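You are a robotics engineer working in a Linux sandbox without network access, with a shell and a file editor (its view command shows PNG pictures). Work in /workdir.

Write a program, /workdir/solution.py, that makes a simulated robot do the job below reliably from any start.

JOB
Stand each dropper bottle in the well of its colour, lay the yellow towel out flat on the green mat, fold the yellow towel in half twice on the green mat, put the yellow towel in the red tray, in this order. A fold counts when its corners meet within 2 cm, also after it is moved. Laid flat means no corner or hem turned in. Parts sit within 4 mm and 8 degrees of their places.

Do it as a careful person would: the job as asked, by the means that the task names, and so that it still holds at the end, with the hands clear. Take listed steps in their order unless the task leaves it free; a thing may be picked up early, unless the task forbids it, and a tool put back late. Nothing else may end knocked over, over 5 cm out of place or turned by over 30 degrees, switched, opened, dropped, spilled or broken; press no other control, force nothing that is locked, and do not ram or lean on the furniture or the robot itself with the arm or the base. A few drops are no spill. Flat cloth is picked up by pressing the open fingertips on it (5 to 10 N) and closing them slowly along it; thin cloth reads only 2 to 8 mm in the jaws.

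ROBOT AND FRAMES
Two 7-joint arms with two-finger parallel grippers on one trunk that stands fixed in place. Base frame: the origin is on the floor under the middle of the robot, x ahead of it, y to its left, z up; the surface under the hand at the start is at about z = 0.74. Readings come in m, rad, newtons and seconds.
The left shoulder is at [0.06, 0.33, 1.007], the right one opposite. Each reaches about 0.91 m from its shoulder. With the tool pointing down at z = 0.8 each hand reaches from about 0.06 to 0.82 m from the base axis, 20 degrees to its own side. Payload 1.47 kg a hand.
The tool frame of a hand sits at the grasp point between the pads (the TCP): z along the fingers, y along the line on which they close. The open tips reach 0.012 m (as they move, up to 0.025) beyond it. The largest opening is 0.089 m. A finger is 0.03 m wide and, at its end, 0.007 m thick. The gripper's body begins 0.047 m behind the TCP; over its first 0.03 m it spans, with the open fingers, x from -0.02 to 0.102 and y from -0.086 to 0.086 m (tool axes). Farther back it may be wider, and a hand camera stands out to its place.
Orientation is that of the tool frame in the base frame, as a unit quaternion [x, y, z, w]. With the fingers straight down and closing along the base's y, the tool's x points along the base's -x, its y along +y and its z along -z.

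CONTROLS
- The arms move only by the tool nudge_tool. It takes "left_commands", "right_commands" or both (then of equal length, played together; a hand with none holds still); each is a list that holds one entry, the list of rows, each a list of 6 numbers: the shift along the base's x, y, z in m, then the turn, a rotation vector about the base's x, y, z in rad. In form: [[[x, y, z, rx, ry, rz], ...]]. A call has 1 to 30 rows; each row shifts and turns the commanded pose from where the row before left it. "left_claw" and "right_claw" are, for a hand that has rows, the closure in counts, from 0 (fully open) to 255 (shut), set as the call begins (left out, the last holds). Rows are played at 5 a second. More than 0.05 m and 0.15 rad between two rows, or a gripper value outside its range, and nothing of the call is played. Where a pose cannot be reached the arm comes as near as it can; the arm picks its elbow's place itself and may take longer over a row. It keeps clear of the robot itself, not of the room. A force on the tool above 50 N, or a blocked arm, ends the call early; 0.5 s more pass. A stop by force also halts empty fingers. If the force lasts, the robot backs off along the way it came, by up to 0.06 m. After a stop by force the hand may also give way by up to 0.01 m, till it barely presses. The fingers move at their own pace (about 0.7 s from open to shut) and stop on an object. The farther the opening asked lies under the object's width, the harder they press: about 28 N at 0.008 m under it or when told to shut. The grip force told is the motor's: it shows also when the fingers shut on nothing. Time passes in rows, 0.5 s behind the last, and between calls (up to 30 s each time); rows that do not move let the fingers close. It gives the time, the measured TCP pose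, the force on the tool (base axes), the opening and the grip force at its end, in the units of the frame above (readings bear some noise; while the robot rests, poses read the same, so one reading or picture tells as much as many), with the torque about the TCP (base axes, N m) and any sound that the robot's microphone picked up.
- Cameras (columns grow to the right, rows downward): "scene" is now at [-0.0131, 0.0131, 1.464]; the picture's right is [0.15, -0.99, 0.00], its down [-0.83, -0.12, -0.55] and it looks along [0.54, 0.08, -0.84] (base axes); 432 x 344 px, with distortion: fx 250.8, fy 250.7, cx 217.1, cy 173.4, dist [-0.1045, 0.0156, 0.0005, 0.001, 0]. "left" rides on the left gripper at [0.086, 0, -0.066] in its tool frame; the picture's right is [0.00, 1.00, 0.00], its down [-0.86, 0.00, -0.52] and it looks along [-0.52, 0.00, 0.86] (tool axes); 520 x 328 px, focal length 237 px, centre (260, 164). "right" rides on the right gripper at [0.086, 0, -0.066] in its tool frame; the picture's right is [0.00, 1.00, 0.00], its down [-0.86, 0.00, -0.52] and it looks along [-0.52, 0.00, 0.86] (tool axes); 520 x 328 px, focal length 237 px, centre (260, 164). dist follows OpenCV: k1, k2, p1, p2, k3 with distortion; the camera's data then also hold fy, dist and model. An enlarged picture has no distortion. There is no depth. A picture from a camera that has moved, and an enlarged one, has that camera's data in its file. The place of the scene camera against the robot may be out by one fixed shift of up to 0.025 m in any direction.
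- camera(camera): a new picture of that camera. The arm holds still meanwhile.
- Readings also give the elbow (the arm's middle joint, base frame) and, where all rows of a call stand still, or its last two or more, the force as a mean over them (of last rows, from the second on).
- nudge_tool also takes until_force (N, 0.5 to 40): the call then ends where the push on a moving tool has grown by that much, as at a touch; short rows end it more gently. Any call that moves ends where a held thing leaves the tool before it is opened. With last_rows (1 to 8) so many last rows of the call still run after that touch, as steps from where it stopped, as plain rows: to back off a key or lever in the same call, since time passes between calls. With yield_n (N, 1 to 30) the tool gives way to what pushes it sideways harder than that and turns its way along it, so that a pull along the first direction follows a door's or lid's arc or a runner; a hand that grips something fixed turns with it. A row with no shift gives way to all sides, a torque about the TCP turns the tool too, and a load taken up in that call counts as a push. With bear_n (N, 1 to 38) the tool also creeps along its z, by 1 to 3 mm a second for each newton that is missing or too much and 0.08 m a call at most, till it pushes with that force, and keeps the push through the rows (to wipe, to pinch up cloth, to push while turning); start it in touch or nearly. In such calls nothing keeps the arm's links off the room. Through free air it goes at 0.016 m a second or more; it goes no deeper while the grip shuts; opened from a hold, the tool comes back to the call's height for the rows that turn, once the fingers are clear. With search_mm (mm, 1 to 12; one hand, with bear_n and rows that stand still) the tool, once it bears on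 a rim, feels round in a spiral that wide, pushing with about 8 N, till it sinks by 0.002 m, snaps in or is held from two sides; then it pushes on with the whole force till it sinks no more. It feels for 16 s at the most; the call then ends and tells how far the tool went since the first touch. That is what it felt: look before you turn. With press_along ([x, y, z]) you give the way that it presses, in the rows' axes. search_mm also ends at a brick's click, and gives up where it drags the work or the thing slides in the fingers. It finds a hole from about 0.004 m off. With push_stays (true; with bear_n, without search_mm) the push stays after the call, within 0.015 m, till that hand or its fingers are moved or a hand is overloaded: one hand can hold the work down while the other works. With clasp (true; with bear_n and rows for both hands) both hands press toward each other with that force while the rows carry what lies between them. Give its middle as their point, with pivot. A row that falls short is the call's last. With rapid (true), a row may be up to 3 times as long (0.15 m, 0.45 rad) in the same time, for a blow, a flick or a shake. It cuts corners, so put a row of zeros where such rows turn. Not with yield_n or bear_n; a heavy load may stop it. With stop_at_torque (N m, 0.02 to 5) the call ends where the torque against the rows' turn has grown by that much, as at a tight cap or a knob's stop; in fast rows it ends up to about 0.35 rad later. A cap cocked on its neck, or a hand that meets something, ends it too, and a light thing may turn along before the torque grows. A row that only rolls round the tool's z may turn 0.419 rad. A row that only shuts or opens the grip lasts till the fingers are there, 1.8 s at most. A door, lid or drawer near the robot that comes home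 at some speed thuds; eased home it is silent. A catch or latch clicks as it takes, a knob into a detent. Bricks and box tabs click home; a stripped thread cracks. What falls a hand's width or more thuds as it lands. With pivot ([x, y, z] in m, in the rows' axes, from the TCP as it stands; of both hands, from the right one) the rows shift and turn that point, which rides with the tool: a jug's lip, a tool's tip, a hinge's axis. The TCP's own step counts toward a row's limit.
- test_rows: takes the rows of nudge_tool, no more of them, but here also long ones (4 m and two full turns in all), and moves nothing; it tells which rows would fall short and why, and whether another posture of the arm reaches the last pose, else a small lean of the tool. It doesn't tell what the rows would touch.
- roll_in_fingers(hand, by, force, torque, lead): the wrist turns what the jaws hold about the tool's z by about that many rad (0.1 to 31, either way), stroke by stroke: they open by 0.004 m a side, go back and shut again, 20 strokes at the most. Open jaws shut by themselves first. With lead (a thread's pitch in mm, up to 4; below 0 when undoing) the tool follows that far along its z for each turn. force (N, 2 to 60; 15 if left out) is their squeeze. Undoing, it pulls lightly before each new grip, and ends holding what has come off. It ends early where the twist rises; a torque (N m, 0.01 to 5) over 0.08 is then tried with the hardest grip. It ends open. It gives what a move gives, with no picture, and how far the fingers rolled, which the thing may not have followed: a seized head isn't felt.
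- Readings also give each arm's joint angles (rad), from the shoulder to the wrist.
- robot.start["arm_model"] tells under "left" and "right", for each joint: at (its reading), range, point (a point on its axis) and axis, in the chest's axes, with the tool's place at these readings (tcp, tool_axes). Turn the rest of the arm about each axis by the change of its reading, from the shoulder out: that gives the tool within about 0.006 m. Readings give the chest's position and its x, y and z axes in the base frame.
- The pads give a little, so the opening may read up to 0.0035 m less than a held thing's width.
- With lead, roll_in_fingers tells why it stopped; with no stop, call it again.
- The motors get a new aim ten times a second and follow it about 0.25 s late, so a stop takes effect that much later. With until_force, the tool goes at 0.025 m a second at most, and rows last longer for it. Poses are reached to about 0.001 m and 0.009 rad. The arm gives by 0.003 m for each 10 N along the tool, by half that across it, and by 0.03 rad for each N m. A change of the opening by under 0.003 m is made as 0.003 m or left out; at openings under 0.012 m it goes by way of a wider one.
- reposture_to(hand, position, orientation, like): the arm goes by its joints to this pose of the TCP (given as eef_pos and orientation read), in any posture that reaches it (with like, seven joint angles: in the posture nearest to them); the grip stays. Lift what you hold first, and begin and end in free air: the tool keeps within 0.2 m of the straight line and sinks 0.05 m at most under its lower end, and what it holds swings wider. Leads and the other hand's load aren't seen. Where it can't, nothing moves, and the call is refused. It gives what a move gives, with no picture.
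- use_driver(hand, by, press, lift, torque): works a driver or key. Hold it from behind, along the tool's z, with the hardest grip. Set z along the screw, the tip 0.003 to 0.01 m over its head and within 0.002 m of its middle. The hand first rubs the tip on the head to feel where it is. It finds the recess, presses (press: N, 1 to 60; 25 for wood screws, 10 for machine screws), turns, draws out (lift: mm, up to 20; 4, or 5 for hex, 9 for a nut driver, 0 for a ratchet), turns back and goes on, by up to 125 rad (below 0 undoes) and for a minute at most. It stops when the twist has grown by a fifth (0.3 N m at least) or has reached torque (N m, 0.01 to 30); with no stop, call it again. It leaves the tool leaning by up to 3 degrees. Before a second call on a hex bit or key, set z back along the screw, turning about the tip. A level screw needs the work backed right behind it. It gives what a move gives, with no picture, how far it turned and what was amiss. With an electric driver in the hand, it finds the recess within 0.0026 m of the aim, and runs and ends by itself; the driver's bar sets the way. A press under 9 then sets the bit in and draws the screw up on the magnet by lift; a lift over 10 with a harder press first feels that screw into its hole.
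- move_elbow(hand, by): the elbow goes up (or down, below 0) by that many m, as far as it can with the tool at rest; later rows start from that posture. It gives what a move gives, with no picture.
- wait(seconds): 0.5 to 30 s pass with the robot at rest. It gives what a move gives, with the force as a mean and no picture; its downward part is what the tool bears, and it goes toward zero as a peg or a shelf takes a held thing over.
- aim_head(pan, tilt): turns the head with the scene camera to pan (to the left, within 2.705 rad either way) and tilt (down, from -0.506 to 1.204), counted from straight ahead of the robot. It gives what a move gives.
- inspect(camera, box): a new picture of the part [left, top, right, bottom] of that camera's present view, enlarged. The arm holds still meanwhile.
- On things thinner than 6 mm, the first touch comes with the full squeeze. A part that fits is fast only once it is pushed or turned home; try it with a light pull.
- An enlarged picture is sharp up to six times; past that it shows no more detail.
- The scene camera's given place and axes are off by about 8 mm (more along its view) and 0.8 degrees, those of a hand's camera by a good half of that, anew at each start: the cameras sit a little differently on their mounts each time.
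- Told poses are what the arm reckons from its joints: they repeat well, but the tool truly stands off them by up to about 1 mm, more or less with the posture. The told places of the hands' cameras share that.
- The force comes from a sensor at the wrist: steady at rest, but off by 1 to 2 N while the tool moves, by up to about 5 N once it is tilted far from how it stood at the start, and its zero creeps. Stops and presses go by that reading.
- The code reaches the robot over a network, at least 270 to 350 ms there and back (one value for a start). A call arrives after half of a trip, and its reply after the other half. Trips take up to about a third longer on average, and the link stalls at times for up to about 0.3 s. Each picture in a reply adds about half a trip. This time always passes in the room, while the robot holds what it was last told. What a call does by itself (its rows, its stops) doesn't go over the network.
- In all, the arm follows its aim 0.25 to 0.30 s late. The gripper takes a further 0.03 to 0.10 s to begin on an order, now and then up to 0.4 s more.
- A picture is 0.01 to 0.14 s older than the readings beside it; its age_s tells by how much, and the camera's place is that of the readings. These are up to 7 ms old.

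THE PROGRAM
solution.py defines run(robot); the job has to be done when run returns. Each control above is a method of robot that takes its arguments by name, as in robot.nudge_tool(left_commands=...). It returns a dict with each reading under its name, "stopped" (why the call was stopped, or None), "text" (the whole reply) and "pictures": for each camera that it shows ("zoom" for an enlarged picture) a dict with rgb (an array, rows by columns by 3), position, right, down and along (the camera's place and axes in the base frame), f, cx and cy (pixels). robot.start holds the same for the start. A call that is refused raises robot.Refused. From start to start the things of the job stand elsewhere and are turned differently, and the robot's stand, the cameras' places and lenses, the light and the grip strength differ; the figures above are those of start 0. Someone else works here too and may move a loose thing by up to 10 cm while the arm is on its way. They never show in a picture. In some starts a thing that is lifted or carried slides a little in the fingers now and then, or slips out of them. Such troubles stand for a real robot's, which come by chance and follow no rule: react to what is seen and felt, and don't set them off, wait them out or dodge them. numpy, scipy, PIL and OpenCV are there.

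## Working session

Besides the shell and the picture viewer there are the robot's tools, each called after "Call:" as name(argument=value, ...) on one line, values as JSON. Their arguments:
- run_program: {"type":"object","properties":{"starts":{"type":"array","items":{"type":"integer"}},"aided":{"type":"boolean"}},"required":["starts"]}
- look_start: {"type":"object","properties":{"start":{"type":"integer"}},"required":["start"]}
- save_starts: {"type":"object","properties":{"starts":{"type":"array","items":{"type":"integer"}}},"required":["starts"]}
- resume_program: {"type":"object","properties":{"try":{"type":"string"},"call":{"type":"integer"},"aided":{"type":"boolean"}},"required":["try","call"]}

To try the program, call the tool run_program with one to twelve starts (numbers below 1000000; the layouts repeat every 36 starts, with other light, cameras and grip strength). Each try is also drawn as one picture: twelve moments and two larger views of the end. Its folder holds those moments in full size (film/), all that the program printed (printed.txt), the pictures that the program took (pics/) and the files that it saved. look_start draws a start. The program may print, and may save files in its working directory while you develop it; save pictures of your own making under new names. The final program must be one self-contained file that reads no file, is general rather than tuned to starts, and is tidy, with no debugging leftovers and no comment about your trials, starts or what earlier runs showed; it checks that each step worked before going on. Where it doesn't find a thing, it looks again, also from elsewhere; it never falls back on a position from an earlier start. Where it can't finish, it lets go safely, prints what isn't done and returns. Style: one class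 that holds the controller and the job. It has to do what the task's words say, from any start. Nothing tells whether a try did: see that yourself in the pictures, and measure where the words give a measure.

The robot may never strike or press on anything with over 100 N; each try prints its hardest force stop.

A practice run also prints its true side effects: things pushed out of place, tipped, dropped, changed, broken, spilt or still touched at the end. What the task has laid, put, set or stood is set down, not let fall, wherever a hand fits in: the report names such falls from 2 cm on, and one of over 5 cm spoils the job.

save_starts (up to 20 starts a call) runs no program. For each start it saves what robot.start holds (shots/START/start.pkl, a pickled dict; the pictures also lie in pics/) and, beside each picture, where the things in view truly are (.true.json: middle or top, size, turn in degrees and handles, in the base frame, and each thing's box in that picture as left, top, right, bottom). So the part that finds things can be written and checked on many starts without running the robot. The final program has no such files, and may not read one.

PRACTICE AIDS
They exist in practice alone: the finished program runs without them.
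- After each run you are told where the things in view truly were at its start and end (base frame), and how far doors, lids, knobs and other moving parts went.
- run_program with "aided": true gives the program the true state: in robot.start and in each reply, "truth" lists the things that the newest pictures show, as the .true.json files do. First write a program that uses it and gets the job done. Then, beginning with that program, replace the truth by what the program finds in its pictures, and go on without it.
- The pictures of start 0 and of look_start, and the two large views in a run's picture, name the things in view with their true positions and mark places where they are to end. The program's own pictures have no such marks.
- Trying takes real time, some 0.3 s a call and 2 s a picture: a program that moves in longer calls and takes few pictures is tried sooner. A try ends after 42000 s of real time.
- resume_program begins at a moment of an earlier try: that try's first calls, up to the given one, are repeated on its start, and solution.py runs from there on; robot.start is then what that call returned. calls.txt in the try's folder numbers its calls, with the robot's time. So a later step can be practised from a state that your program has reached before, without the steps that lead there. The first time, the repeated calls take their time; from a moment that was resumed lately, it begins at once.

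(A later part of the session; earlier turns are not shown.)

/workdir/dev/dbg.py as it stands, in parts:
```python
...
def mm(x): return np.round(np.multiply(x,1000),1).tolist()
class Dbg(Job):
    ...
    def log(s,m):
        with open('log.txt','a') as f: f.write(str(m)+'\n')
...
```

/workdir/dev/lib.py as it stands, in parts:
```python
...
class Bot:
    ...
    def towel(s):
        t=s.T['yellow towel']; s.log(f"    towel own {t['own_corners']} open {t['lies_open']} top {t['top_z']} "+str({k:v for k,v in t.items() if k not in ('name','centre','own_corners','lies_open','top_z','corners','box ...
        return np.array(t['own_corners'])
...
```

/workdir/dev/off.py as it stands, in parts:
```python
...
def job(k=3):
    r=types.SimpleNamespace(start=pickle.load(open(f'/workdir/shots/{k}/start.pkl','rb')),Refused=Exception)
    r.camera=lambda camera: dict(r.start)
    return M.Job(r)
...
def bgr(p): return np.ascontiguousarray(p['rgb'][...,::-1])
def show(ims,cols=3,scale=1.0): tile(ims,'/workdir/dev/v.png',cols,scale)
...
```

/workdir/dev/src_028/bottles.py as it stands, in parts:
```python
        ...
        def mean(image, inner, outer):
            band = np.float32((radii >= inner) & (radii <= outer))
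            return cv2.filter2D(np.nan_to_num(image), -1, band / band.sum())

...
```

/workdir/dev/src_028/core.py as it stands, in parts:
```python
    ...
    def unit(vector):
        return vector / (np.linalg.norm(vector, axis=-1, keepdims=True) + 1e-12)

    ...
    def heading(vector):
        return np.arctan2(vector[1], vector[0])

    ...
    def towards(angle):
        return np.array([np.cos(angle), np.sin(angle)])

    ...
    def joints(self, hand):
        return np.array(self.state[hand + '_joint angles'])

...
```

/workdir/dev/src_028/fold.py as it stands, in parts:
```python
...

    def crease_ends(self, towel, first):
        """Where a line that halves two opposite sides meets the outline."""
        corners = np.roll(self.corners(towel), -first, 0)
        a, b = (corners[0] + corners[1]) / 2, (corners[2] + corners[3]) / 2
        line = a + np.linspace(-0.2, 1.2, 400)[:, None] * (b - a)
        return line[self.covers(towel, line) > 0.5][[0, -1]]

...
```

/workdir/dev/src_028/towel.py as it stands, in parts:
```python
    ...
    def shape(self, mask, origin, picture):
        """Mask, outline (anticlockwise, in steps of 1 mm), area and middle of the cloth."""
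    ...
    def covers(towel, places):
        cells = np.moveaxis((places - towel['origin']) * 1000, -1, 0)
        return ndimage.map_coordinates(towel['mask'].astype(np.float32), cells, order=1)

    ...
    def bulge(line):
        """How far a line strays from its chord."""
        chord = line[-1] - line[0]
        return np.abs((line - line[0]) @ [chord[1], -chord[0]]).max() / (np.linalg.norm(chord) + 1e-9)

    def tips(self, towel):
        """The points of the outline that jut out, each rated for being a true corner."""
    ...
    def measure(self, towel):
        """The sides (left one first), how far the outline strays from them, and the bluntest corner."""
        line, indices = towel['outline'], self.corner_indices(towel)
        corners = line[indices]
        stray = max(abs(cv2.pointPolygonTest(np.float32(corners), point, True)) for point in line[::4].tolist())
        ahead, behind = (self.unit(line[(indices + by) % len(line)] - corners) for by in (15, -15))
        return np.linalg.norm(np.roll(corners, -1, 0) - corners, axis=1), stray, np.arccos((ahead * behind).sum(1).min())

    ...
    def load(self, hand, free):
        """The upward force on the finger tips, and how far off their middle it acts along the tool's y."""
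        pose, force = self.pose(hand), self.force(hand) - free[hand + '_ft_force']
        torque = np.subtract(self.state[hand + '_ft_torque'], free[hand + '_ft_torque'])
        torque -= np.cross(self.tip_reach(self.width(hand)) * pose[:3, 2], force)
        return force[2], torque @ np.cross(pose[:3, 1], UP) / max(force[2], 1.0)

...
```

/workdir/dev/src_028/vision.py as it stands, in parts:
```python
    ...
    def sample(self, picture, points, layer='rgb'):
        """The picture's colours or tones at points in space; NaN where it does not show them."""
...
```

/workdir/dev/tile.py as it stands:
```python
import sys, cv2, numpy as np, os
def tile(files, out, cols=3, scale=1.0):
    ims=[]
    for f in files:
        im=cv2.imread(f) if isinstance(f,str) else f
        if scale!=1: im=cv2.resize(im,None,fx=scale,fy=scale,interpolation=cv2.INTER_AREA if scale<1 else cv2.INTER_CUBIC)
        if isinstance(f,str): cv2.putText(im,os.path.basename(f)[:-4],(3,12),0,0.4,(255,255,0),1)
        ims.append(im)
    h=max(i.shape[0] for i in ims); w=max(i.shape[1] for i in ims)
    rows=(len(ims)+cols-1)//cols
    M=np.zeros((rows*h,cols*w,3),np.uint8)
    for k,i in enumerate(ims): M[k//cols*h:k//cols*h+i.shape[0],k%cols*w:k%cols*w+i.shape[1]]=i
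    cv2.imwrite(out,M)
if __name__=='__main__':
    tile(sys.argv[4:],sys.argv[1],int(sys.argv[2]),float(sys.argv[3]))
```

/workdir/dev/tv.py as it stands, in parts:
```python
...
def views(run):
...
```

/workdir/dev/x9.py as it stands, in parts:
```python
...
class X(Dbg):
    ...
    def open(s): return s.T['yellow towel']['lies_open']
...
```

View /workdir/dev/v.png

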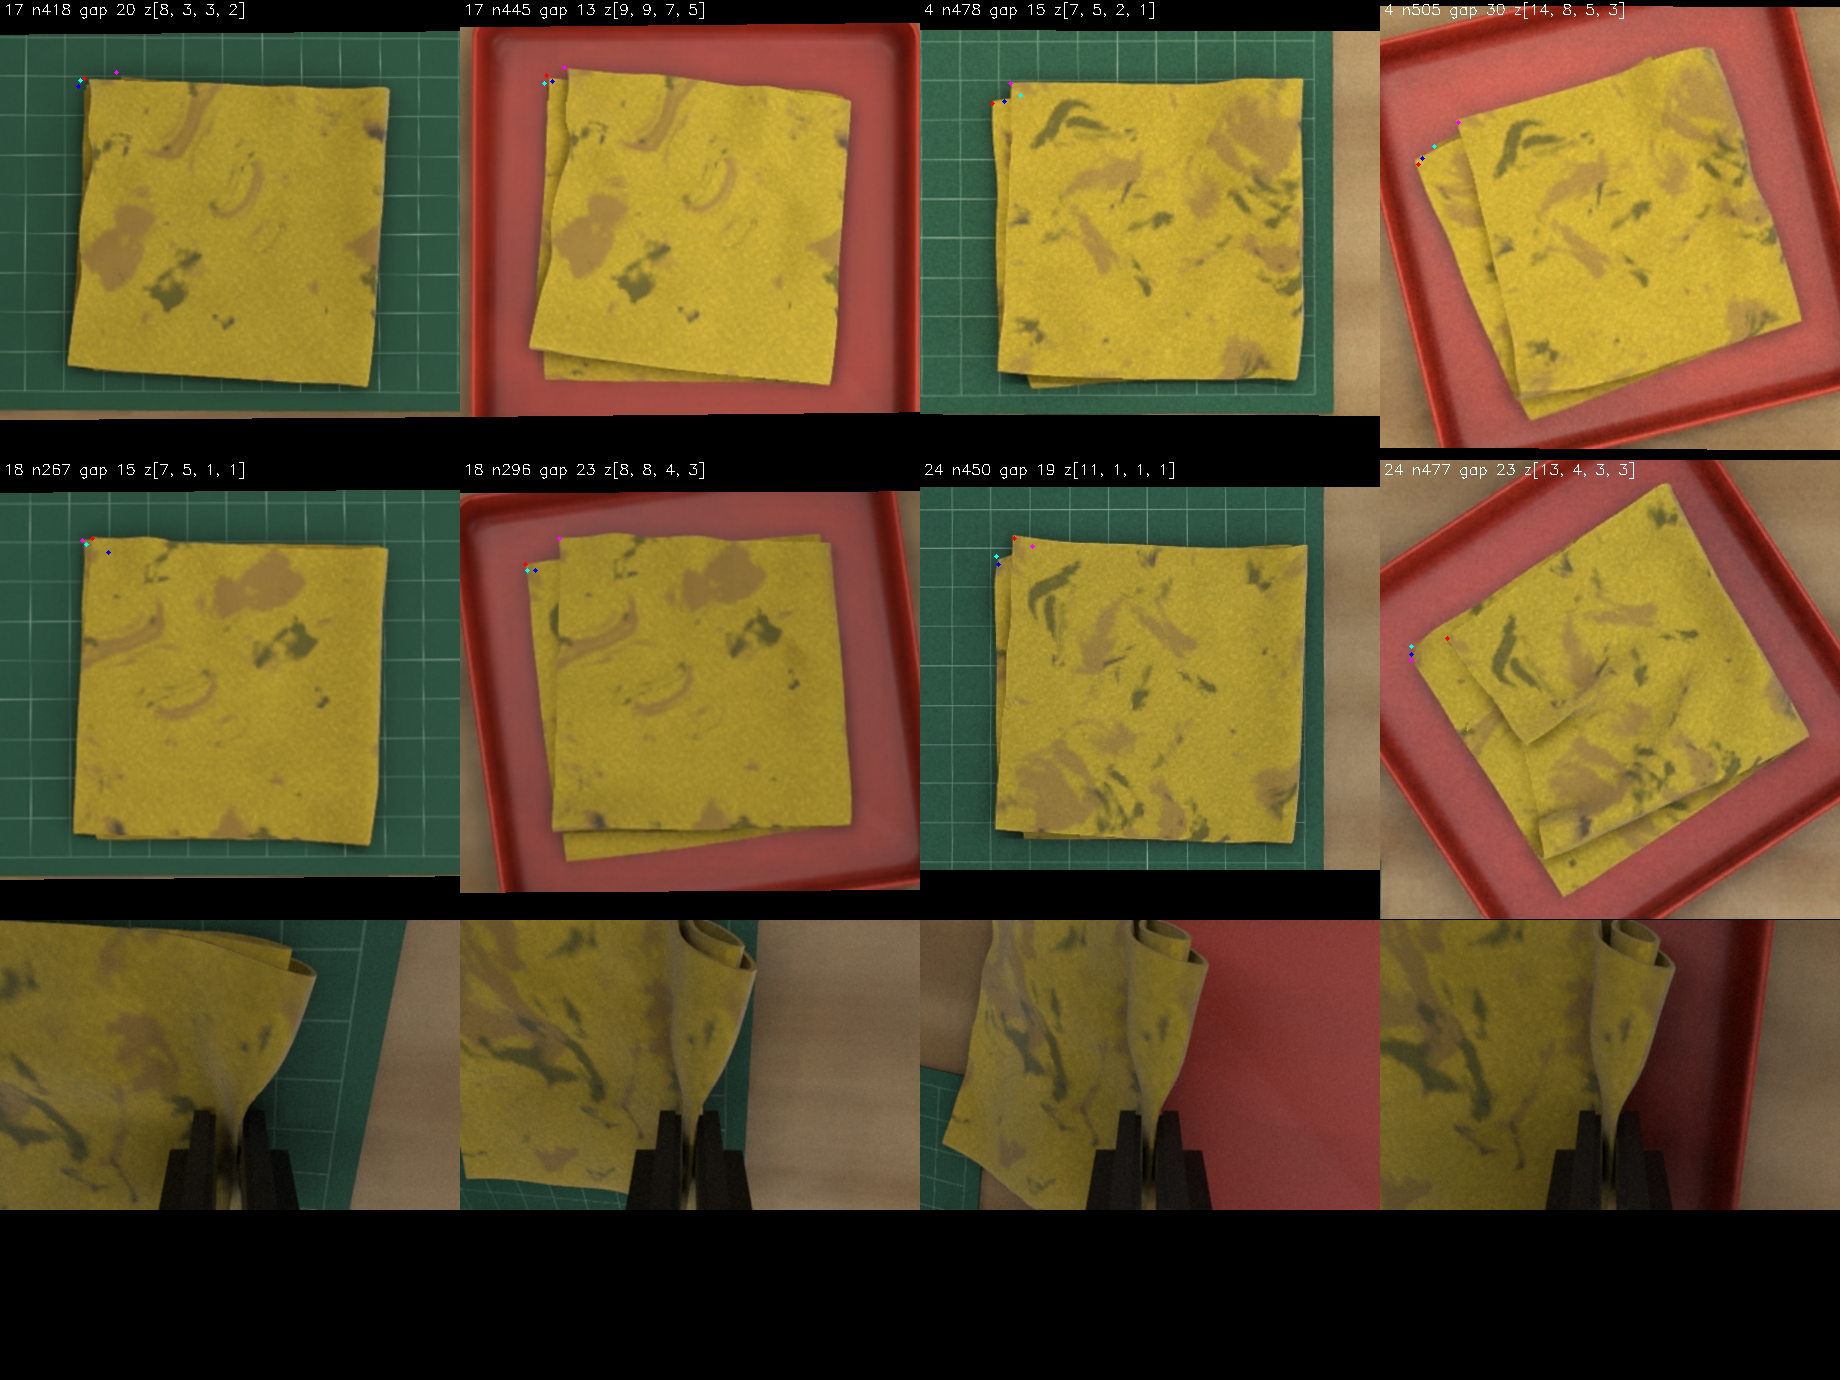

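```bash
cd /workdir; for k in 0 1 4 17 18 24; do echo == $k; grep -A14 'FOLD2' runs/028_start$k/log.txt | grep 'seen area' | head -2 | sed -E 's/.*\| //'; n=$(grep STOW$ runs/028_start$k/log.txt | head -1 | sed -E 's/\[([0-9]+).*/\1/'); python3 - <<E
for l in open('runs/028_start$k/joints.txt'):
    n,c,o,kw=eval(l)
    if $n+3<=n<=$n+15 and c=='nudge_tool' and $k in (1,18,24): print(n,o['right_eef_pos'],o['right_width'],o['right_ft_force'],o['right_ft_torque'],kw.get('right_claw'))
E
done; python3 -c "
import pickle,glob
d=pickle.load(open(sorted(glob.glob('runs/028_start18/d*towel.pkl'))[-1],'rb')); print(d['truth']['yellow towel']); print(d['truth']['red tray'])"
```

```text
== 0
open 0.27 top 0.764 gaps [6, 17, 19, 21, 24, 25]
open 0.26 top 0.764 gaps [2, 6, 7, 23, 23, 24]
== 1
open 0.26 top 0.757 gaps [7, 8, 8, 12, 12, 12]
open 0.26 top 0.758 gaps [4, 5, 6, 7, 7, 7]
204 [0.5499, -0.076, 0.8482] 0.0428 [1.0, -0.5, 0.3] [0.07, 0.15, 0.06] 132
205 [0.5477, -0.0765, 0.7941] 0.0428 [0.9, 0.1, 0.7] [-0.01, 0.17, 0.01] None
206 [0.5482, -0.0769, 0.7732] 0.0439 [-2.1, -3.1, 10.1] [-0.25, 0.23, -0.01] None
207 [0.5491, -0.0757, 0.7734] 0.0361 [-2.1, -6.0, 10.8] [-0.35, 0.28, -0.03] 155
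208 [0.5493, -0.0708, 0.7735] 0.0281 [-0.5, -5.8, 8.5] [-0.23, 0.16, 0.03] 178
209 [0.5491, -0.0649, 0.773] 0.0177 [-0.6, -4.2, 7.9] [-0.18, 0.26, 0.0] 201
210 [0.5492, -0.0598, 0.7727] 0.0129 [0.5, -2.7, 6.8] [0.0, 0.19, 0.05] 221
211 [0.5499, -0.0594, 0.7725] 0.006 [0.4, -2.9, 10.8] [0.07, 0.24, 0.03] 255
212 [0.5464, -0.0871, 0.809] 0.0037 [1.0, -0.4, -0.1] [0.09, 0.14, 0.05] None
213 [0.8096, -0.3275, 0.819] 0.0037 [1.2, -0.1, 0.2] [0.01, 0.17, 0.04] None
214 [0.8263, -0.3565, 0.784] 0.0037 [1.1, -0.1, 1.2] [-0.02, 0.22, 0.06] None
215 [0.8261, -0.3565, 0.7839] 0.0347 [1.1, -0.1, 1.2] [-0.04, 0.21, 0.07] 155
216 [0.8259, -0.3571, 0.8631] 0.0345 [0.9, -0.3, -0.2] [0.06, 0.12, 0.07] None
== 4
open 0.26 top 0.763 gaps [8, 9, 9, 10, 14, 15]
open 0.27 top 0.77 gaps [9, 12, 15, 17, 26, 30]
== 17
open 0.26 top 0.758 gaps [3, 5, 8, 17, 18, 20]
open 0.26 top 0.765 gaps [5, 5, 6, 10, 10, 13]
== 18
open 0.26 top 0.759 gaps [5, 5, 7, 12, 12, 15]
open 0.27 top 0.764 gaps [4, 5, 8, 21, 21, 23]
281 [0.6172, -0.0749, 0.8487] 0.0424 [0.4, -0.2, -0.4] [0.04, 0.0, 0.02] 132
282 [0.6163, -0.0738, 0.7932] 0.0424 [0.4, -0.5, -0.3] [0.08, 0.01, 0.06] None
283 [0.6164, -0.0743, 0.7726] 0.0428 [-3.1, -2.2, 9.1] [-0.23, 0.06, -0.07] None
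284 [0.6172, -0.0735, 0.7725] 0.0359 [-3.8, -5.9, 10.7] [-0.34, 0.13, -0.08] 155
285 [0.6178, -0.0688, 0.7724] 0.0279 [-1.5, -4.8, 8.0] [-0.21, 0.03, -0.04] 178
286 [0.618, -0.0646, 0.7721] 0.0195 [-2.4, -5.6, 8.2] [-0.19, 0.05, -0.03] 201
287 [0.6184, -0.0611, 0.7713] 0.0107 [-1.3, -5.0, 7.3] [-0.09, 0.01, 0.0] 221
288 [0.6184, -0.059, 0.7711] 0.0067 [-2.1, -3.8, 10.6] [0.03, 0.03, 0.01] 255
289 [0.6149, -0.0839, 0.8073] 0.0044 [0.5, -0.1, -0.3] [0.05, 0.04, -0.01] None
290 [0.8956, -0.3233, 0.8186] 0.0044 [0.3, -0.2, -0.2] [0.06, 0.02, 0.01] None
291 [0.8996, -0.3555, 0.783] 0.0044 [0.6, -0.2, -0.4] [0.08, 0.03, 0.02] None
292 [0.8995, -0.3549, 0.7832] 0.0353 [0.4, -0.1, -0.3] [0.03, 0.01, 0.01] 155
== 24
open 0.28 top 0.764 gaps [4, 14, 16, 18, 19, 19]
open 0.26 top 0.769 gaps [3, 4, 7, 21, 22, 23]
462 [0.5541, -0.0366, 0.8498] 0.0432 [-0.1, -0.2, 0.3] [0.03, -0.02, 0.01] 132
463 [0.5542, -0.035, 0.7953] 0.0432 [0.3, 0.0, 0.2] [0.02, 0.02, 0.0] None
464 [0.5554, -0.0369, 0.7706] 0.0444 [-4.1, -4.4, 9.7] [-0.25, 0.16, -0.01] None
465 [0.555, -0.0372, 0.7719] 0.0368 [-7.1, -11.3, 13.7] [-0.54, 0.35, -0.03] 155
466 [0.5551, -0.0399, 0.7717] 0.03 [-9.8, -20.2, 14.9] [-0.77, 0.47, 0.04] 178
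467 [0.552, -0.0139, 0.7726] 0.018 [-0.3, 0.1, 0.4] [-0.03, -0.04, 0.0] 201
468 [0.5532, -0.0124, 0.7711] 0.0092 [-0.3, -2.9, 4.9] [-0.02, 0.08, 0.03] 221
469 [0.5537, -0.0113, 0.7708] 0.0044 [-2.8, -3.2, 10.7] [-0.04, 0.09, 0.0] 255
470 [0.5523, -0.0457, 0.8089] 0.0032 [-0.1, -0.2, -0.1] [0.04, -0.03, 0.01] None
471 [0.7949, -0.1875, 0.8202] 0.0032 [0.0, -0.1, 0.1] [0.02, -0.03, -0.03] None
472 [0.8116, -0.2143, 0.7843] 0.0032 [0.1, 0.2, 0.9] [0.03, 0.04, -0.02] None
473 [0.8117, -0.2142, 0.7838] 0.0352 [0.0, -0.2, 0.6] [0.01, 0.0, 0.01] 155
474 [0.8114, -0.2137, 0.8631] 0.0352 [0.3, -0.4, 0.1] [0.07, 0.03, 0.03] None
{'name': 'yellow towel', 'centre': [0.899, -0.292, 0.748], 'corners': [[0.975, -0.358, 0.749], [0.961, -0.211, 0.75], [0.812, -0.231, 0.746], [0.831, -0.372, 0.756]], 'top_z': 0.764, 'own_corners': [[0.958, -0.212, 0.746], [0.961, -0.211, 0.75], [0.974, -0.228, 0.75], [0.958, -0.216, 0.745]], 'lies_open': 0.27}
{'name': 'red tray', 'top': [0.896, -0.297, 0.744], 'size': [0.216, 0.216, 0.028], 'yaw': -82.0, 'centre': [0.896, -0.297, 0.754], 'tilt': 0, 'foot_top_z': [0.74, 0.768]}
```

```bash
cd /workdir/dev; cat ../runs/024_start6/log.txt | cut -c1-220 | head -20; python3 - <<'E'
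from off import *
ims=[]
for k in (1,17,18,4,24,0):
    for d in load(f'028_start{k}','side')[:2]:
        im=bgr(d['pic']); cv2.putText(im,str(k),(3,14),0,0.5,(255,255,255),1); ims.append(im)
show(ims,4,0.9)
E
```

```text
variant 0 cwd /workdir/runs/024_start6 wall 1798685710
[5 t=362 r=12] seen area 0.0236
    towel [[0.629, 0.108, 0.747], [0.628, 0.097, 0.743], [0.626, 0.11, 0.744], [0.625, 0.115, 0.747]] open 0.27 top 0.767 
[8 t=371 r=58] pressed T[0.05, 0.17, 0.0] | r [0.5521, -0.0201, 0.7694] F[-1.2, 0.4, 6.9] w0.0428
[9 t=373 r=97] shut | l [0.33, 0.3, 1.0806] F[-0.5, 0.4, 0.4] w0.0299 | r [0.5518, -0.0199, 0.7704] F[-3.2, 0.3, 9.5] w0.0068
    towel [[0.627, 0.1, 0.747], [0.627, 0.092, 0.743], [0.625, 0.106, 0.744], [0.623, 0.109, 0.747]] open 0.24 top 0.779 
[11 t=375 r=122] lifted | l [0.3302, 0.2999, 1.0805] F[-0.4, 0.3, 0.5] w0.0299 | r [0.5507, -0.0312, 0.8058] F[0.0, -0.2, 0.2] w0.0024
    towel [[0.627, 0.084, 0.747], [0.627, 0.074, 0.743], [0.625, 0.089, 0.743], [0.623, 0.093, 0.746]] open 0.22 top 0.796 
[13 t=378 r=168] rim | l [0.3302, 0.2999, 1.0806] F[-0.5, 0.3, 0.4] w0.0299 | r [0.7983, -0.1595, 0.8264] F[0.3, 0.7, 0.4] w0.0024
    towel [[0.849, -0.045, 0.746], [0.848, -0.045, 0.741], [0.843, -0.029, 0.741], [0.841, -0.025, 0.742]] open 0.18 top 0.817 
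[15 t=381 r=205] laid | l [0.3301, 0.3, 1.0806] F[-0.7, 0.0, 0.3] w0.0299 | r [0.8097, -0.2679, 0.7794] F[0.6, 0.6, 0.7] w0.0024
    towel [[0.863, -0.136, 0.749], [0.865, -0.138, 0.745], [0.858, -0.119, 0.745], [0.856, -0.118, 0.748]] open 0.22 top 0.781 
    towel [[0.863, -0.133, 0.749], [0.865, -0.138, 0.745], [0.858, -0.119, 0.745], [0.856, -0.118, 0.748]] open 0.24 top 0.777 
{'name': 'red tray', 'top': [0.812, -0.208, 0.744], 'size': [0.216, 0.216, 0.028], 'yaw': -84.0, 'centre': [0.812, -0.208, 0.754], 'tilt': 0, 'foot_top_z': [0.74, 0.768]}
wall 1798685957
```

View /workdir/dev/v.png

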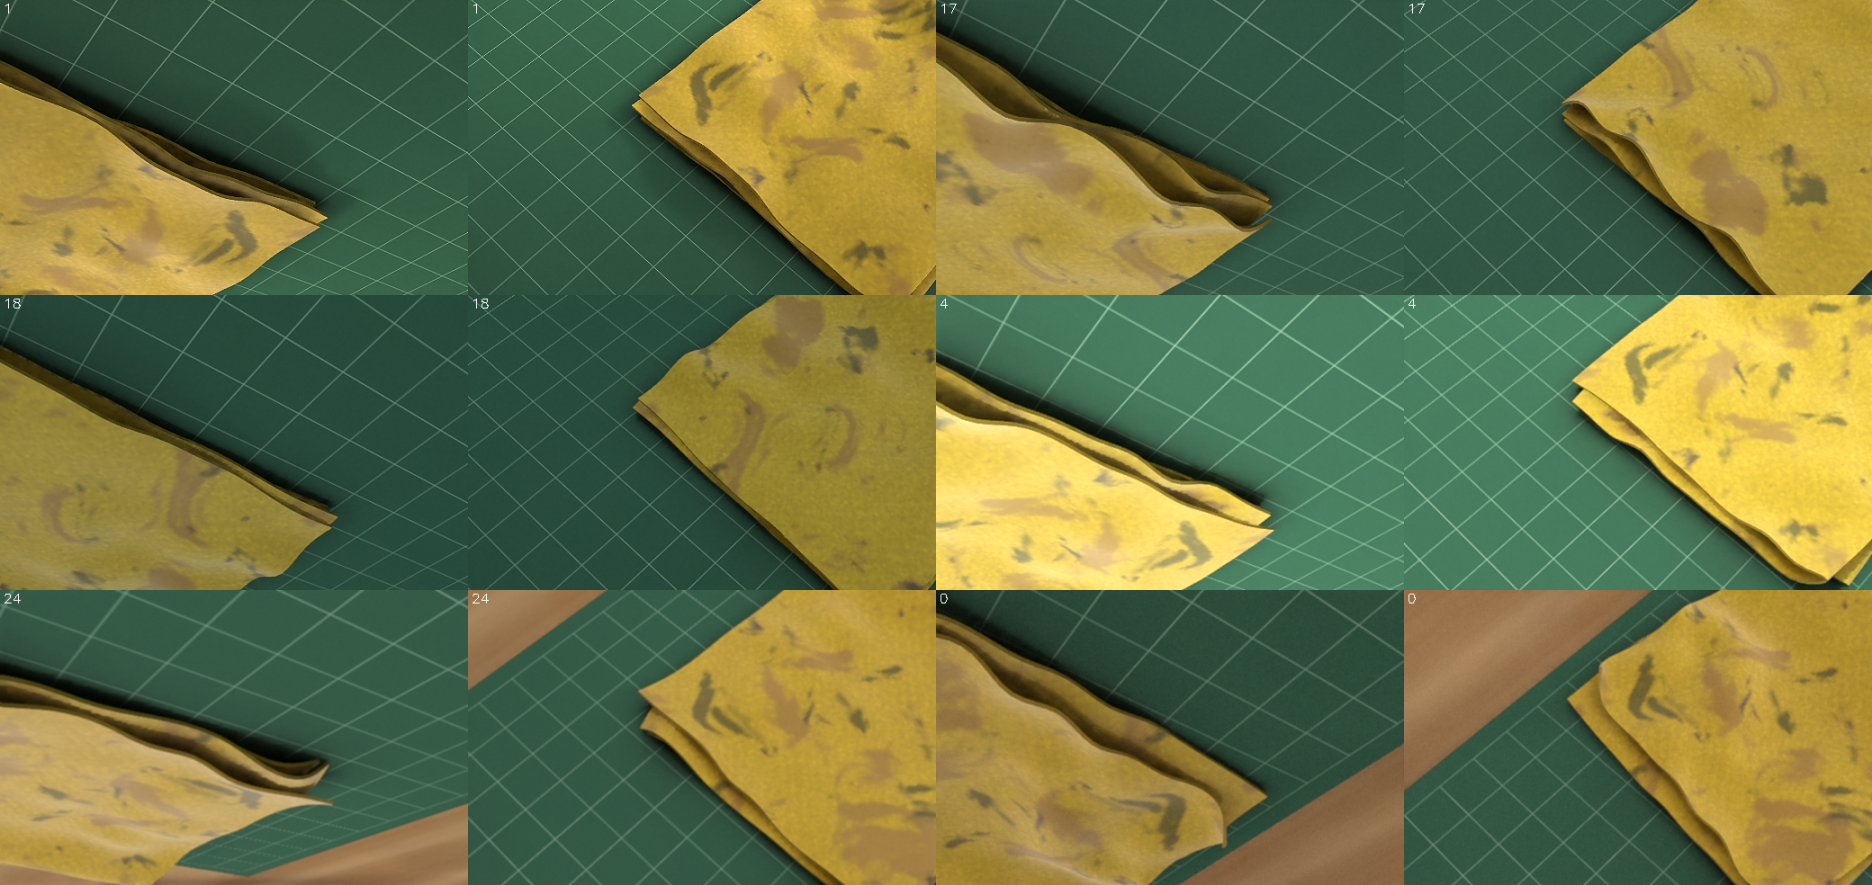

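```bash
cd /workdir; python3 - <<'E'
import re
p='src/fold.py'; s=open(p).read()
s=s.replace('''    def crease_ends(self, towel, first):''','''    def swatch(self, towel, corner, inward, first, last):
        """The cloth's pattern on a square between two distances from the hems that meet in a corner."""
        runs = np.arange(first, last, 0.001)
        places = corner + runs[:, None, None] * self.towards(inward - np.pi / 4) + runs[:, None] * self.towards(inward + np.pi / 4)
        tones = self.sample(towel['picture'], np.dstack([places, np.full(places.shape[:2], towel['height'])]), 'tones')
        cloth = np.min([self.covers(towel, places + by) for by in product((-0.002, 0.002), repeat=2)], 0) > 0.9
        return np.nan_to_num(np.where(cloth[..., None], tones - np.nanmedian(tones[cloth], 0), 0))

    def note_pattern(self, towel):
        corners = self.corners(towel)
        self.swatches = [self.swatch(towel, corner, self.heading(corners.mean(0) - corner), 0.004, 0.075) for corner in corners]

    def top_corners(self, towel):
        """For each corner of the outline: how well a corner's pattern is seen near it, and where that corner lies."""
        corners, found = self.corners(towel), []
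        for k, corner in enumerate(corners):
            inward = self.heading(self.unit(corners[k - 1] - corner) + self.unit(corners[k - 3] - corner))
            matches = []
            for turned in inward + np.radians(np.arange(-16, 17, 4)):
                seen = self.swatch(towel, corner, turned, -0.026, 0.115)
                for swatch in self.swatches:
                    _, likeness, _, (b, a) = cv2.minMaxLoc(cv2.matchTemplate(seen, swatch, cv2.TM_CCOEFF_NORMED))
                    matches.append((likeness, corner + (a / 1000 - 0.03) * self.towards(turned - np.pi / 4)
                                    + (b / 1000 - 0.03) * self.towards(turned + np.pi / 4), inward))
            found.append(max(matches, key=lambda match: match[0]))
        return found

    def crease_ends(self, towel, first):''')
open(p,'w').write(s)
E
cd dev; cat > tx.py <<'E'
from off import *
import time
run=sys.argv[1]
for k in sys.argv[2:]:
    D=load(f'{run}_start{k}','towel'); j=job(int(k)%36); last=None; have=False
    for d in D:
        j.mat,j.mat_size,j.mat_yaw,j.mat_z,j.wall_y=d['geo']; j.mount=d['mount']; t=d['towel']; t['picture']['tones']=j.tones(t['picture']['rgb']); t.setdefault('height',j.mat_z+0.002)
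        C=np.array(d['truth']['yellow towel']['own_corners'])
        if last is not None and np.abs(C-last).max()<0.001: continue
        last=C
        if t['area']>0.084: j.note_pattern(t); have=True; continue
        sd=j.measure(t)[0]; G=np.sort(np.linalg.norm(C[:,None]-C,axis=2)[np.triu_indices(4,1)])
        if not have or G[1]>0.04: continue
        t0=time.time(); F=j.top_corners(t); out=[]
        for like,p,inw in F:
            if like>0.45:
                ex=t['outline'][(t['outline']@j.towards(inw+np.pi+np.radians([-25,0,25]))).argmax(0)]; P=np.r_[ex,[p]]
                near=C[np.linalg.norm(C[:,:2]-p,axis=1)<0.05]
                out.append(f"like {like:.2f} err {np.linalg.norm(C[:,:2]-p,axis=1).min()*1000:.0f} est {np.linalg.norm(P[:,None]-P,axis=2).max()*1000:.0f} true {np.linalg.norm(near[:,None]-near,axis=2).max(initial=0)*1000:.0f}")
        print(k,d['n'],np.round([f[0] for f in F],2),' | '.join(out),f'{time.time()-t0:.1f}s')
E
python3 tx.py 028 0 1 4 17 18 24 22
```

```text
0 329 [0.39 0.92 0.93 0.34] like 0.92 err 8 est 8 true 21 | like 0.93 err 2 est 4 true 2 0.7s
0 360 [0.38 0.87 0.37 0.41] like 0.87 err 7 est 13 true 25 0.7s
0 387 [0.4  0.84 0.43 0.38] like 0.84 err 8 est 11 true 24 0.7s
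1 164 [0.4  0.87 0.86 0.33] like 0.87 err 2 est 9 true 5 | like 0.86 err 2 est 4 true 3 0.7s
1 192 [0.39 0.84 0.33 0.33] like 0.84 err 1 est 7 true 12 0.7s
1 219 [0.37 0.82 0.33 0.37] like 0.82 err 1 est 6 true 7 0.7s
4 451 [0.38 0.88 0.87 0.38] like 0.88 err 2 est 3 true 4 | like 0.87 err 1 est 4 true 12 0.7s
4 478 [0.4  0.87 0.38 0.37] like 0.87 err 2 est 17 true 15 0.7s
4 505 [0.39 0.88 0.36 0.4 ] like 0.88 err 2 est 32 true 30 0.7s
17 389 [0.38 0.93 0.94 0.43] like 0.93 err 2 est 3 true 4 | like 0.94 err 3 est 5 true 5 0.6s
17 418 [0.34 0.91 0.39 0.39] like 0.91 err 4 est 6 true 20 0.6s
17 445 [0.36 0.9  0.4  0.36] like 0.90 err 3 est 14 true 13 0.6s
18 239 [0.46 0.96 0.88 0.5 ] like 0.46 err 157 est 28 true 0 | like 0.96 err 1 est 4 true 3 | like 0.88 err 1 est 3 true 4 | like 0.50 err 176 est 36 true 0 0.6s
18 267 [0.47 0.93 0.36 0.42] like 0.47 err 150 est 29 true 0 | like 0.93 err 0 est 4 true 15 0.6s
18 296 [0.37 0.92 0.34 0.42] like 0.92 err 3 est 24 true 23 0.7s
24 421 [0.37 0.91 0.94 0.33] like 0.91 err 2 est 7 true 7 | like 0.94 err 1 est 4 true 3 0.7s
24 450 [0.37 0.88 0.37 0.35] like 0.88 err 1 est 17 true 19 0.7s
24 477 [0.31 0.78 0.38 0.33] like 0.78 err 3 est 22 true 23 0.6s
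22 329 [0.42 0.9  0.81 0.43] like 0.90 err 4 est 3 true 6 | like 0.81 err 3 est 4 true 9 0.7s
22 357 [0.41 0.89 0.32 0.33] like 0.89 err 4 est 18 true 19 0.6s
22 379 [0.36 0.38 0.39 0.43]  0.7s
```

```bash
cd /workdir
cd dev; cat > ty.py <<'E'
"collect early views with history -> /tmp/views.pkl"
from off import *
import re
V=[]
for r in sorted(glob.glob('/workdir/runs/02[6-9]_*')+glob.glob('/workdir/runs/03*')):
    run=os.path.basename(r); log=open(r+'/log.txt').read().split('\n'); J={}
    if os.path.exists(r+'/joints.txt'):
        for l in open(r+'/joints.txt'): n,c,o,kw=eval(l,{'np':np,'array':np.array}); J[n]=(o,kw)
    prev=None
    for f in sorted(glob.glob(r+'/d*_towel.pkl')):
        d=pickle.load(open(f,'rb')); t=d['towel']; T=d['truth'].get('yellow towel')
        if not T: continue
        n=d['n']; ev=[l for l in log if (m:=re.match(r'\[(\d+) ',l)) and (prev or {'n':0})['n']<=int(m[1])<n and re.search('SPREAD|SLIDE|TRAIL|FOLD|STOW$|FAILED',l)]
        held=[]
        for m in sorted(J):
            o,kw=J[m]
            if prev and prev['n']<m<n and kw.get('left_claw')==9: held=[np.array(o[h+'_eef_pos'][:2]) for h in('left','right')]
        e=dict(run=run,n=n,towel=t,C=np.array(T['own_corners']),open=T['lies_open'],ev=ev,held=held,geo=d['geo'],mount=d['mount'])
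        if any('FOLD' in l for l in ev): break
        if prev is None or np.abs(prev['C']-e['C']).max()>0.002: V.append(e)
        prev=e
pickle.dump(V,open('/tmp/views.pkl','wb'))
print(len(V))
for run in sorted({v['run'] for v in V}):
    print(run,' '.join((''.join(re.sub(r'.*SPREAD (\S+) (\S+).*way (\S+).*',r'[\1,\2]',l) if 'SPREAD' in l else '/' if 'SLIDE' in l else 'T' if 'TRAIL' in l else 'X' if 'FAILED' in l else '' for l in v['ev']))+f"{v['open']*100:.0f}" for v in V if v['run']==run)[:210])
E
python3 ty.py
```

```text
Traceback (most recent call last):
  File "/workdir/dev/ty.py", line 8, in <module>
    for l in open(r+'/joints.txt'): n,c,o,kw=eval(l,{'np':np,'array':np.array}); J[n]=(o,kw)
                                    ^^^^^^^^
ValueError: too many values to unpack (expected 4)
```

```bash
cd /workdir/dev; head -c 600 ../runs/026_start2/joints.txt; echo; head -c 300 ../runs/027_start0/joints.txt; echo; grep -h 'SPREAD\|spread' ../runs/026_start2/log.txt | head -4;  grep -h 'SPREAD\|spread\|F1' ../runs/027_start0/log.txt | head -6; python3 - <<'E'
import pickle,glob
for r in ('026_start2','027_start0'):
    f=sorted(glob.glob(f'/workdir/runs/{r}/d*_towel.pkl')); print(len(f), pickle.load(open(f[1],'rb')).keys())
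E
```

```text
(3, 'nudge_tool', [-1.058, -0.34, 0.665, 1.948, 0.208, 1.47, 2.698], [-0.134, -0.684, -0.084, 2.306, -0.049, 1.518, -0.801], [0.4495, 0.4298, 1.0908], [0.001, 1.0, 0.0, 0.0], 0.094, 0, None)
(4, 'nudge_tool', [-0.154, -0.724, 0.171, 2.323, 0.112, 1.534, -0.031], [-0.134, -0.682, -0.084, 2.304, -0.04
[164 t=343 r=2729] F1 True
[214 t=440 r=3350] F1 True
[257 t=527 r=3889] F1 True
7 dict_keys(['towel', 'geo', 'truth', 'mount', 'mat', 'n', 'state'])
10 dict_keys(['towel', 'geo', 'truth', 'mount', 'mat', 'n', 'state'])head: cannot open '../runs/026_start2/joints.txt' for reading: No such file or directory
```

```bash
cd /workdir/dev; sed -i "s/if os.path.exists(r+'\/joints.txt'):/if run>='028':/" ty.py; python3 ty.py; cat > tu.py <<'E'
from off import *
from scipy import ndimage
V=pickle.load(open('/tmp/views.pkl','rb')); j=job(3); rows=[]
def feats(j,t,x):
    line=t['outline']; k=x['index']; n=len(line)
    def ang(s): return (j.heading(line[(k-s)%n]-line[k])-j.heading(line[(k+s)%n]-line[k]))%(2*np.pi)
    a,b=(line[(k+s*np.arange(3,45))%n] for s in (1,-1)); a2,b2=(line[(k+s*np.arange(3,25))%n] for s in (1,-1))
    hull=cv2.convexHull(np.float32(line)); dh=cv2.pointPolygonTest(hull,tuple(map(float,x['place'])),True)
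    R=np.linalg.norm(line-t['middle'],axis=1)
    return dict(a4=ang(4),a8=ang(8),a14=ang(14),a22=ang(22),a40=ang(40),a70=ang(70),cr=(j.bulge(a)+j.bulge(b))*100,cr2=(j.bulge(a2)+j.bulge(b2))*100,dh=dh*100,R=R[k]*10,Rrel=R[k]/R.max(),rating=x['rating'])
for vi,v in enumerate(V):
    t=v['towel']
    if t['area']>0.078: continue
    for x in j.tips(t):
        d=np.linalg.norm(v['C'][:,:2]-x['place'],axis=1)
        rows.append((vi,d.min(),d.argmin(),feats(j,t,x),x))
pickle.dump(rows,open('/tmp/rows.pkl','wb'))
y=np.array([r[1]<0.02 for r in rows]); print(len(rows),y.mean(),len({r[0] for r in rows}))
print(np.histogram([r[1] for r in rows],[0,.005,.01,.015,.02,.03,.04,.06,.1,1])[0])
for f in rows[0][3]:
    x=np.array([r[3][f] for r in rows]); q=np.quantile(x,np.linspace(0,1,8)); print(f.ljust(6),' '.join(f"{a:.2f}:{y[(x>=a)&(x<=b)].mean():.2f}" for a,b in zip(q,q[1:])))
E
python3 tu.py
```

```text
227
026_start10 19 41 82 90 97 85 86
026_start12 19 37 55 69 86 87 89
026_start14 19 34 59 73 81 73 65
026_start16 25 38 70 83 83 84 88
026_start17 22 40 48 32 41 75
026_start2 22 27 44 86 98 93 87
026_start4 21 28 33 44 39
026_start7 26 33 46 79 71 87 85
027_start0 18 25 49 90 85 98 94 99 93 99
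027_start1 21 21 30 31 37 43 70
027_start14 19 50
027_start17 22 25 45 82 99 90 100 92 99
027_start18 21 33 52 79 48
027_start24 23 24 61 97 88 100 92 100 81 90 88
027_start3 19 27
027_start4 21 25 36 24 26 59 72 79
027_start9 20 34 59 94 96 99 94 100 97 100
028_start0 18 [c82,a7]32 [c1,d2]40 [d1,a3]64 [c2,d1]90 /96 [d2,a3]81 /98 [c2,d1]83 /88 [b15,a1]92 /99
028_start1 21 T28 [b1,d4]50 [b1,c1]91 /100 /99
028_start13 XXXX23 [a3,c54]28 [d42,c49]29 [d55,c54]25 [d73,c73]31 [a61,c50]32
028_start17 22 [c83,d20]30 [c42,b3]64 [d70,a2]63 [c19,b3]68 [d14,a1]76 /84 /89 [c4,b12]73 [d1,a1]86 /98 /97 [c4,b4]94 /98 /100
028_start18 21 [d2,a2]X18 [d1,a31]51 [a28,b1]48 [c2,b1]66 [b2,a14]83 /94 /99 /99
028_start22 22 [c93,d3]27 [b2,a1]27 [c90,a1]X26 [c7,a3]28 [c3,a32]32 [c3,a37]36 [c1,d1]86 /97 [b3,a6]93 /99
028_start24 23 [c74,a3]35 [c35,d2]84 /92 [b2,a1]87 /95 [c3,d2]82 /97 [b2,a2]85 /97 [c3,d2]80 /97 [b2,a2]81 /95 [c2,d13]92 /100 /100
028_start3 19 [c97,a3]X17 [d1,c50]38 [a26,b1]24 [c1,b27]40 [d91,c2]X33 [c2,b32]29 [d8,c2]35 [d36,c12]43 [c2,b2]93 /98 [a0,b1]85 /100 [b3,c1]92
028_start4 21 [c92,a5]23 [c59,a1]35 [c80,d0]67 [a3,d2]87 /97 /98 /98 /98 /98 /98 [b1,c0]91 /99 [a3,d12]92 /99 /100 [b1,c1]88 /96 [a3,d5]95 /99
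814 0.5319410319410319 152
[330  36  37  30  66  60  99 145  11]
a4     0.70:0.73 2.10:0.75 2.23:0.73 2.32:0.66 2.43:0.50 2.60:0.24 2.76:0.12
a8     0.62:0.73 1.81:0.80 1.92:0.69 2.02:0.67 2.12:0.43 2.32:0.26 2.51:0.15
a14    0.55:0.68 1.69:0.78 1.78:0.72 1.88:0.71 1.97:0.40 2.17:0.22 2.35:0.23
a22    0.39:0.74 1.62:0.75 1.71:0.78 1.79:0.66 1.91:0.30 2.15:0.25 2.32:0.25
a40    0.57:0.76 1.48:0.74 1.63:0.85 1.72:0.57 1.90:0.37 2.13:0.28 2.38:0.15
a70    0.20:0.65 1.31:0.68 1.55:0.67 1.62:0.72 1.75:0.49 1.96:0.32 2.31:0.19
cr     0.06:0.82 0.23:0.62 0.38:0.42 0.50:0.43 0.67:0.53 0.90:0.50 1.27:0.39
cr2    0.03:0.76 0.09:0.75 0.13:0.53 0.18:0.41 0.23:0.41 0.30:0.41 0.44:0.45
dh     0.00:0.58 0.00:0.58 0.00:0.58 0.00:0.58 -0.00:0.58 -0.00:0.58 -0.00:0.53
R      0.45:0.21 0.91:0.42 1.05:0.44 1.23:0.46 1.50:0.57 1.75:0.78 1.88:0.85
Rrel   0.40:0.35 0.69:0.34 0.81:0.48 0.87:0.50 0.92:0.59 0.96:0.64 1.00:0.81
rating 0.06:0.16 0.11:0.32 0.14:0.36 0.23:0.53 0.37:0.71 0.54:0.78 0.75:0.86
```

```bash
cd /workdir/dev; cat > tu2.py <<'E'
from off import *
from scipy.optimize import minimize
V=pickle.load(open('/tmp/views.pkl','rb')); rows=pickle.load(open('/tmp/rows.pkl','rb'))
y=np.array([r[1]<0.02 for r in rows])*1.; run=np.array([hash(V[r[0]]['run'])%5 for r in rows])
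F={f:np.array([r[3][f] for r in rows]) for f in rows[0][3]}
G=dict(F,h4=np.maximum(F['a4']-2.3,0),h8=np.maximum(F['a8']-1.9,0),h22=np.maximum(F['a22']-1.7,0),c22=np.clip(F['a22'],1.7,2.0),h40=np.maximum(F['a40']-1.6,0),c40=np.clip(F['a40'],1.65,2.1),l22=np.maximum(1.5-F['a22'],0),l40=np.maximum(1.45-F['a40'],0),lcr=np.log(F['cr']+.05),lcr2=np.log(F['cr2']+.02),area=np.array([V[r[0]]['towel']['area'] for r in rows])*100,one=np.ones(len(y)))
def fit(names,m):
    X=np.column_stack([G[n] for n in names]); 
    w=minimize(lambda w:(np.logaddexp(0,X[m]@w)-y[m]*(X[m]@w)).sum()+0.05*w[1:]@w[1:],np.zeros(len(names))).x; return w,X@w
def cv(names):
    L=0
    for k in range(5):
        w,z=fit(names,run!=k); m=run==k; L+=(np.logaddexp(0,z[m])-y[m]*z[m]).sum()
    return L/len(y)
sel=['one']; print('rating',cv(['one','rating']))
for _ in range(6):
    L,n=min((cv(sel+[n]),n) for n in G if n not in sel and n!='rating'); sel.append(n); print(round(L,3),sel,fit(sel,run>=0)[0].round(2))
E
python3 tu2.py
```

```text
rating 0.576556896602543
0.57 ['one', 'c40'] [10.46 -5.55]
0.535 ['one', 'c40', 'h4'] [ 7.91 -3.86 -3.72]
0.504 ['one', 'c40', 'h4', 'area'] [ 5.14 -2.97 -4.07  0.31]
0.498 ['one', 'c40', 'h4', 'area', 'a40'] [ 2.65 -0.33 -4.19  0.33 -1.33]
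0.495 ['one', 'c40', 'h4', 'area', 'a40', 'Rrel'] [ 5.23 -0.5  -4.12  0.37 -1.62 -2.18]
0.492 ['one', 'c40', 'h4', 'area', 'a40', 'Rrel', 'a14'] [ 3.71 -0.61 -5.44  0.36 -1.97 -2.24  1.36]
```

```bash
cd /workdir/dev; cat > tu3.py <<'E'
from off import *
from itertools import combinations
V=pickle.load(open('/tmp/views.pkl','rb')); rows=pickle.load(open('/tmp/rows.pkl','rb')); j=job(3)
P=[]
for vi in sorted({r[0] for r in rows}):
    R=[r for r in rows if r[0]==vi]; t=V[vi]['towel']; line=t['outline']
    for a,b in combinations(R,2):
        A,B=a[4],b[4]; apart=np.linalg.norm(A['place']-B['place'])
        if apart<0.07: continue
        arcs=(line[A['index']:b[4]['index']+1],np.r_[line[B['index']:],line[:A['index']+1]]); cr=[j.bulge(x) for x in arcs]; k=int(np.argmin(cr))
        ta,tb=a[1]<.022,b[1]<.022
        val=(1 if (a[2]-b[2])%2 else .5 if a[2]!=b[2] else 0) if ta and tb else .25 if ta or tb else 0
        P.append(dict(vi=vi,val=val,apart=apart,cr=cr[k],arc=len(arcs[k])/1000,a=a[3],b=b[3],area=t['area']))
def ev(f,name):
    out=[]
    for lo,hi in ((0,.03),(.03,.05),(.05,.08)):
        vs=sorted({p['vi'] for p in P if lo<=p['area']<hi}); best=[max((p for p in P if p['vi']==v),key=f) for v in vs]
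        out.append(f"n{len(vs)} adj {np.mean([p['val']==1 for p in best]):.2f} val {np.mean([p['val'] for p in best]):.2f}")
    print(name.ljust(10),' | '.join(out))
ev(lambda p:p['val'],'oracle')
span=lambda p:np.interp(p['apart'],[0.07,0.09,0.27,0.31,0.33],[0,0.5,1,1,0.25])
st=lambda p:0.5+0.5/(1+(p['cr']/0.03)**2)
ev(lambda p:(0.15+p['a']['rating'])*(0.15+p['b']['rating'])*st(p)*span(p),'old')
sig=lambda f:1/(1+np.exp(-(3.6-1.6*f['a40']-4.2*max(f['a4']-2.3,0))))
ev(lambda p:sig(p['a'])*sig(p['b'])*st(p)*span(p),'new')
ev(lambda p:sig(p['a'])*sig(p['b'])*span(p),'new nost')
sig2=lambda f:1/(1+np.exp(-(1.2-3*np.clip(f['a40']-1.65,0,.45)-4*max(f['a4']-2.3,0))))
ev(lambda p:sig2(p['a'])*sig2(p['b'])*st(p)*span(p),'new2')
ev(lambda p:sig2(p['a'])*sig2(p['b'])*span(p),'new2 nost')
mix=lambda f:sig2(f)+0.5*f['rating']
ev(lambda p:mix(p['a'])*mix(p['b'])*st(p)*span(p),'mix')
for lo,hi in ((0,.03),(.03,.05),(.05,.08)):
    Q=[p for p in P if lo<=p['area']<hi]; e=[.07,.1,.13,.17,.21,.25,.28,.31,.34,.45]
    print(' '.join(f"{a}:{np.mean([p['val']==1 for p in S]):.2f}/{np.mean([p['val']==.5 for p in S]):.2f}({len(S)})" for a,b in zip(e,e[1:]) if (S:=[p for p in Q if a<=p['apart']<b])))
E
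python3 tu3.py
```

```text
oracle     n64 adj 0.84 val 0.89 | n29 adj 0.83 val 0.91 | n59 adj 0.97 val 0.98
old        n64 adj 0.17 val 0.38 | n29 adj 0.59 val 0.72 | n59 adj 0.85 val 0.87
new        n64 adj 0.16 val 0.38 | n29 adj 0.66 val 0.74 | n59 adj 0.83 val 0.86
new nost   n64 adj 0.14 val 0.37 | n29 adj 0.55 val 0.72 | n59 adj 0.81 val 0.84
new2       n64 adj 0.19 val 0.40 | n29 adj 0.62 val 0.72 | n59 adj 0.86 val 0.88
new2 nost  n64 adj 0.16 val 0.38 | n29 adj 0.62 val 0.74 | n59 adj 0.83 val 0.86
mix        n64 adj 0.14 val 0.37 | n29 adj 0.69 val 0.78 | n59 adj 0.86 val 0.88
0.07:0.20/0.00(141) 0.1:0.07/0.04(166) 0.13:0.07/0.02(226) 0.17:0.07/0.03(239) 0.21:0.14/0.02(139) 0.25:0.09/0.06(33) 0.28:0.04/0.26(23) 0.31:0.00/0.29(7) 0.34:0.00/0.33(6)
0.07:0.07/0.07(14) 0.1:0.20/0.00(5) 0.13:0.00/0.00(11) 0.17:0.36/0.07(42) 0.21:0.31/0.02(51) 0.25:0.37/0.12(43) 0.28:0.14/0.10(29) 0.31:0.00/0.40(20) 0.34:0.00/0.38(21)
0.07:0.00/0.00(2) 0.1:0.00/0.00(3) 0.13:0.25/0.00(4) 0.17:0.21/0.00(33) 0.21:0.52/0.00(84) 0.25:0.56/0.00(91) 0.28:0.75/0.02(96) 0.31:0.00/0.25(28) 0.34:0.00/0.68(112)
```

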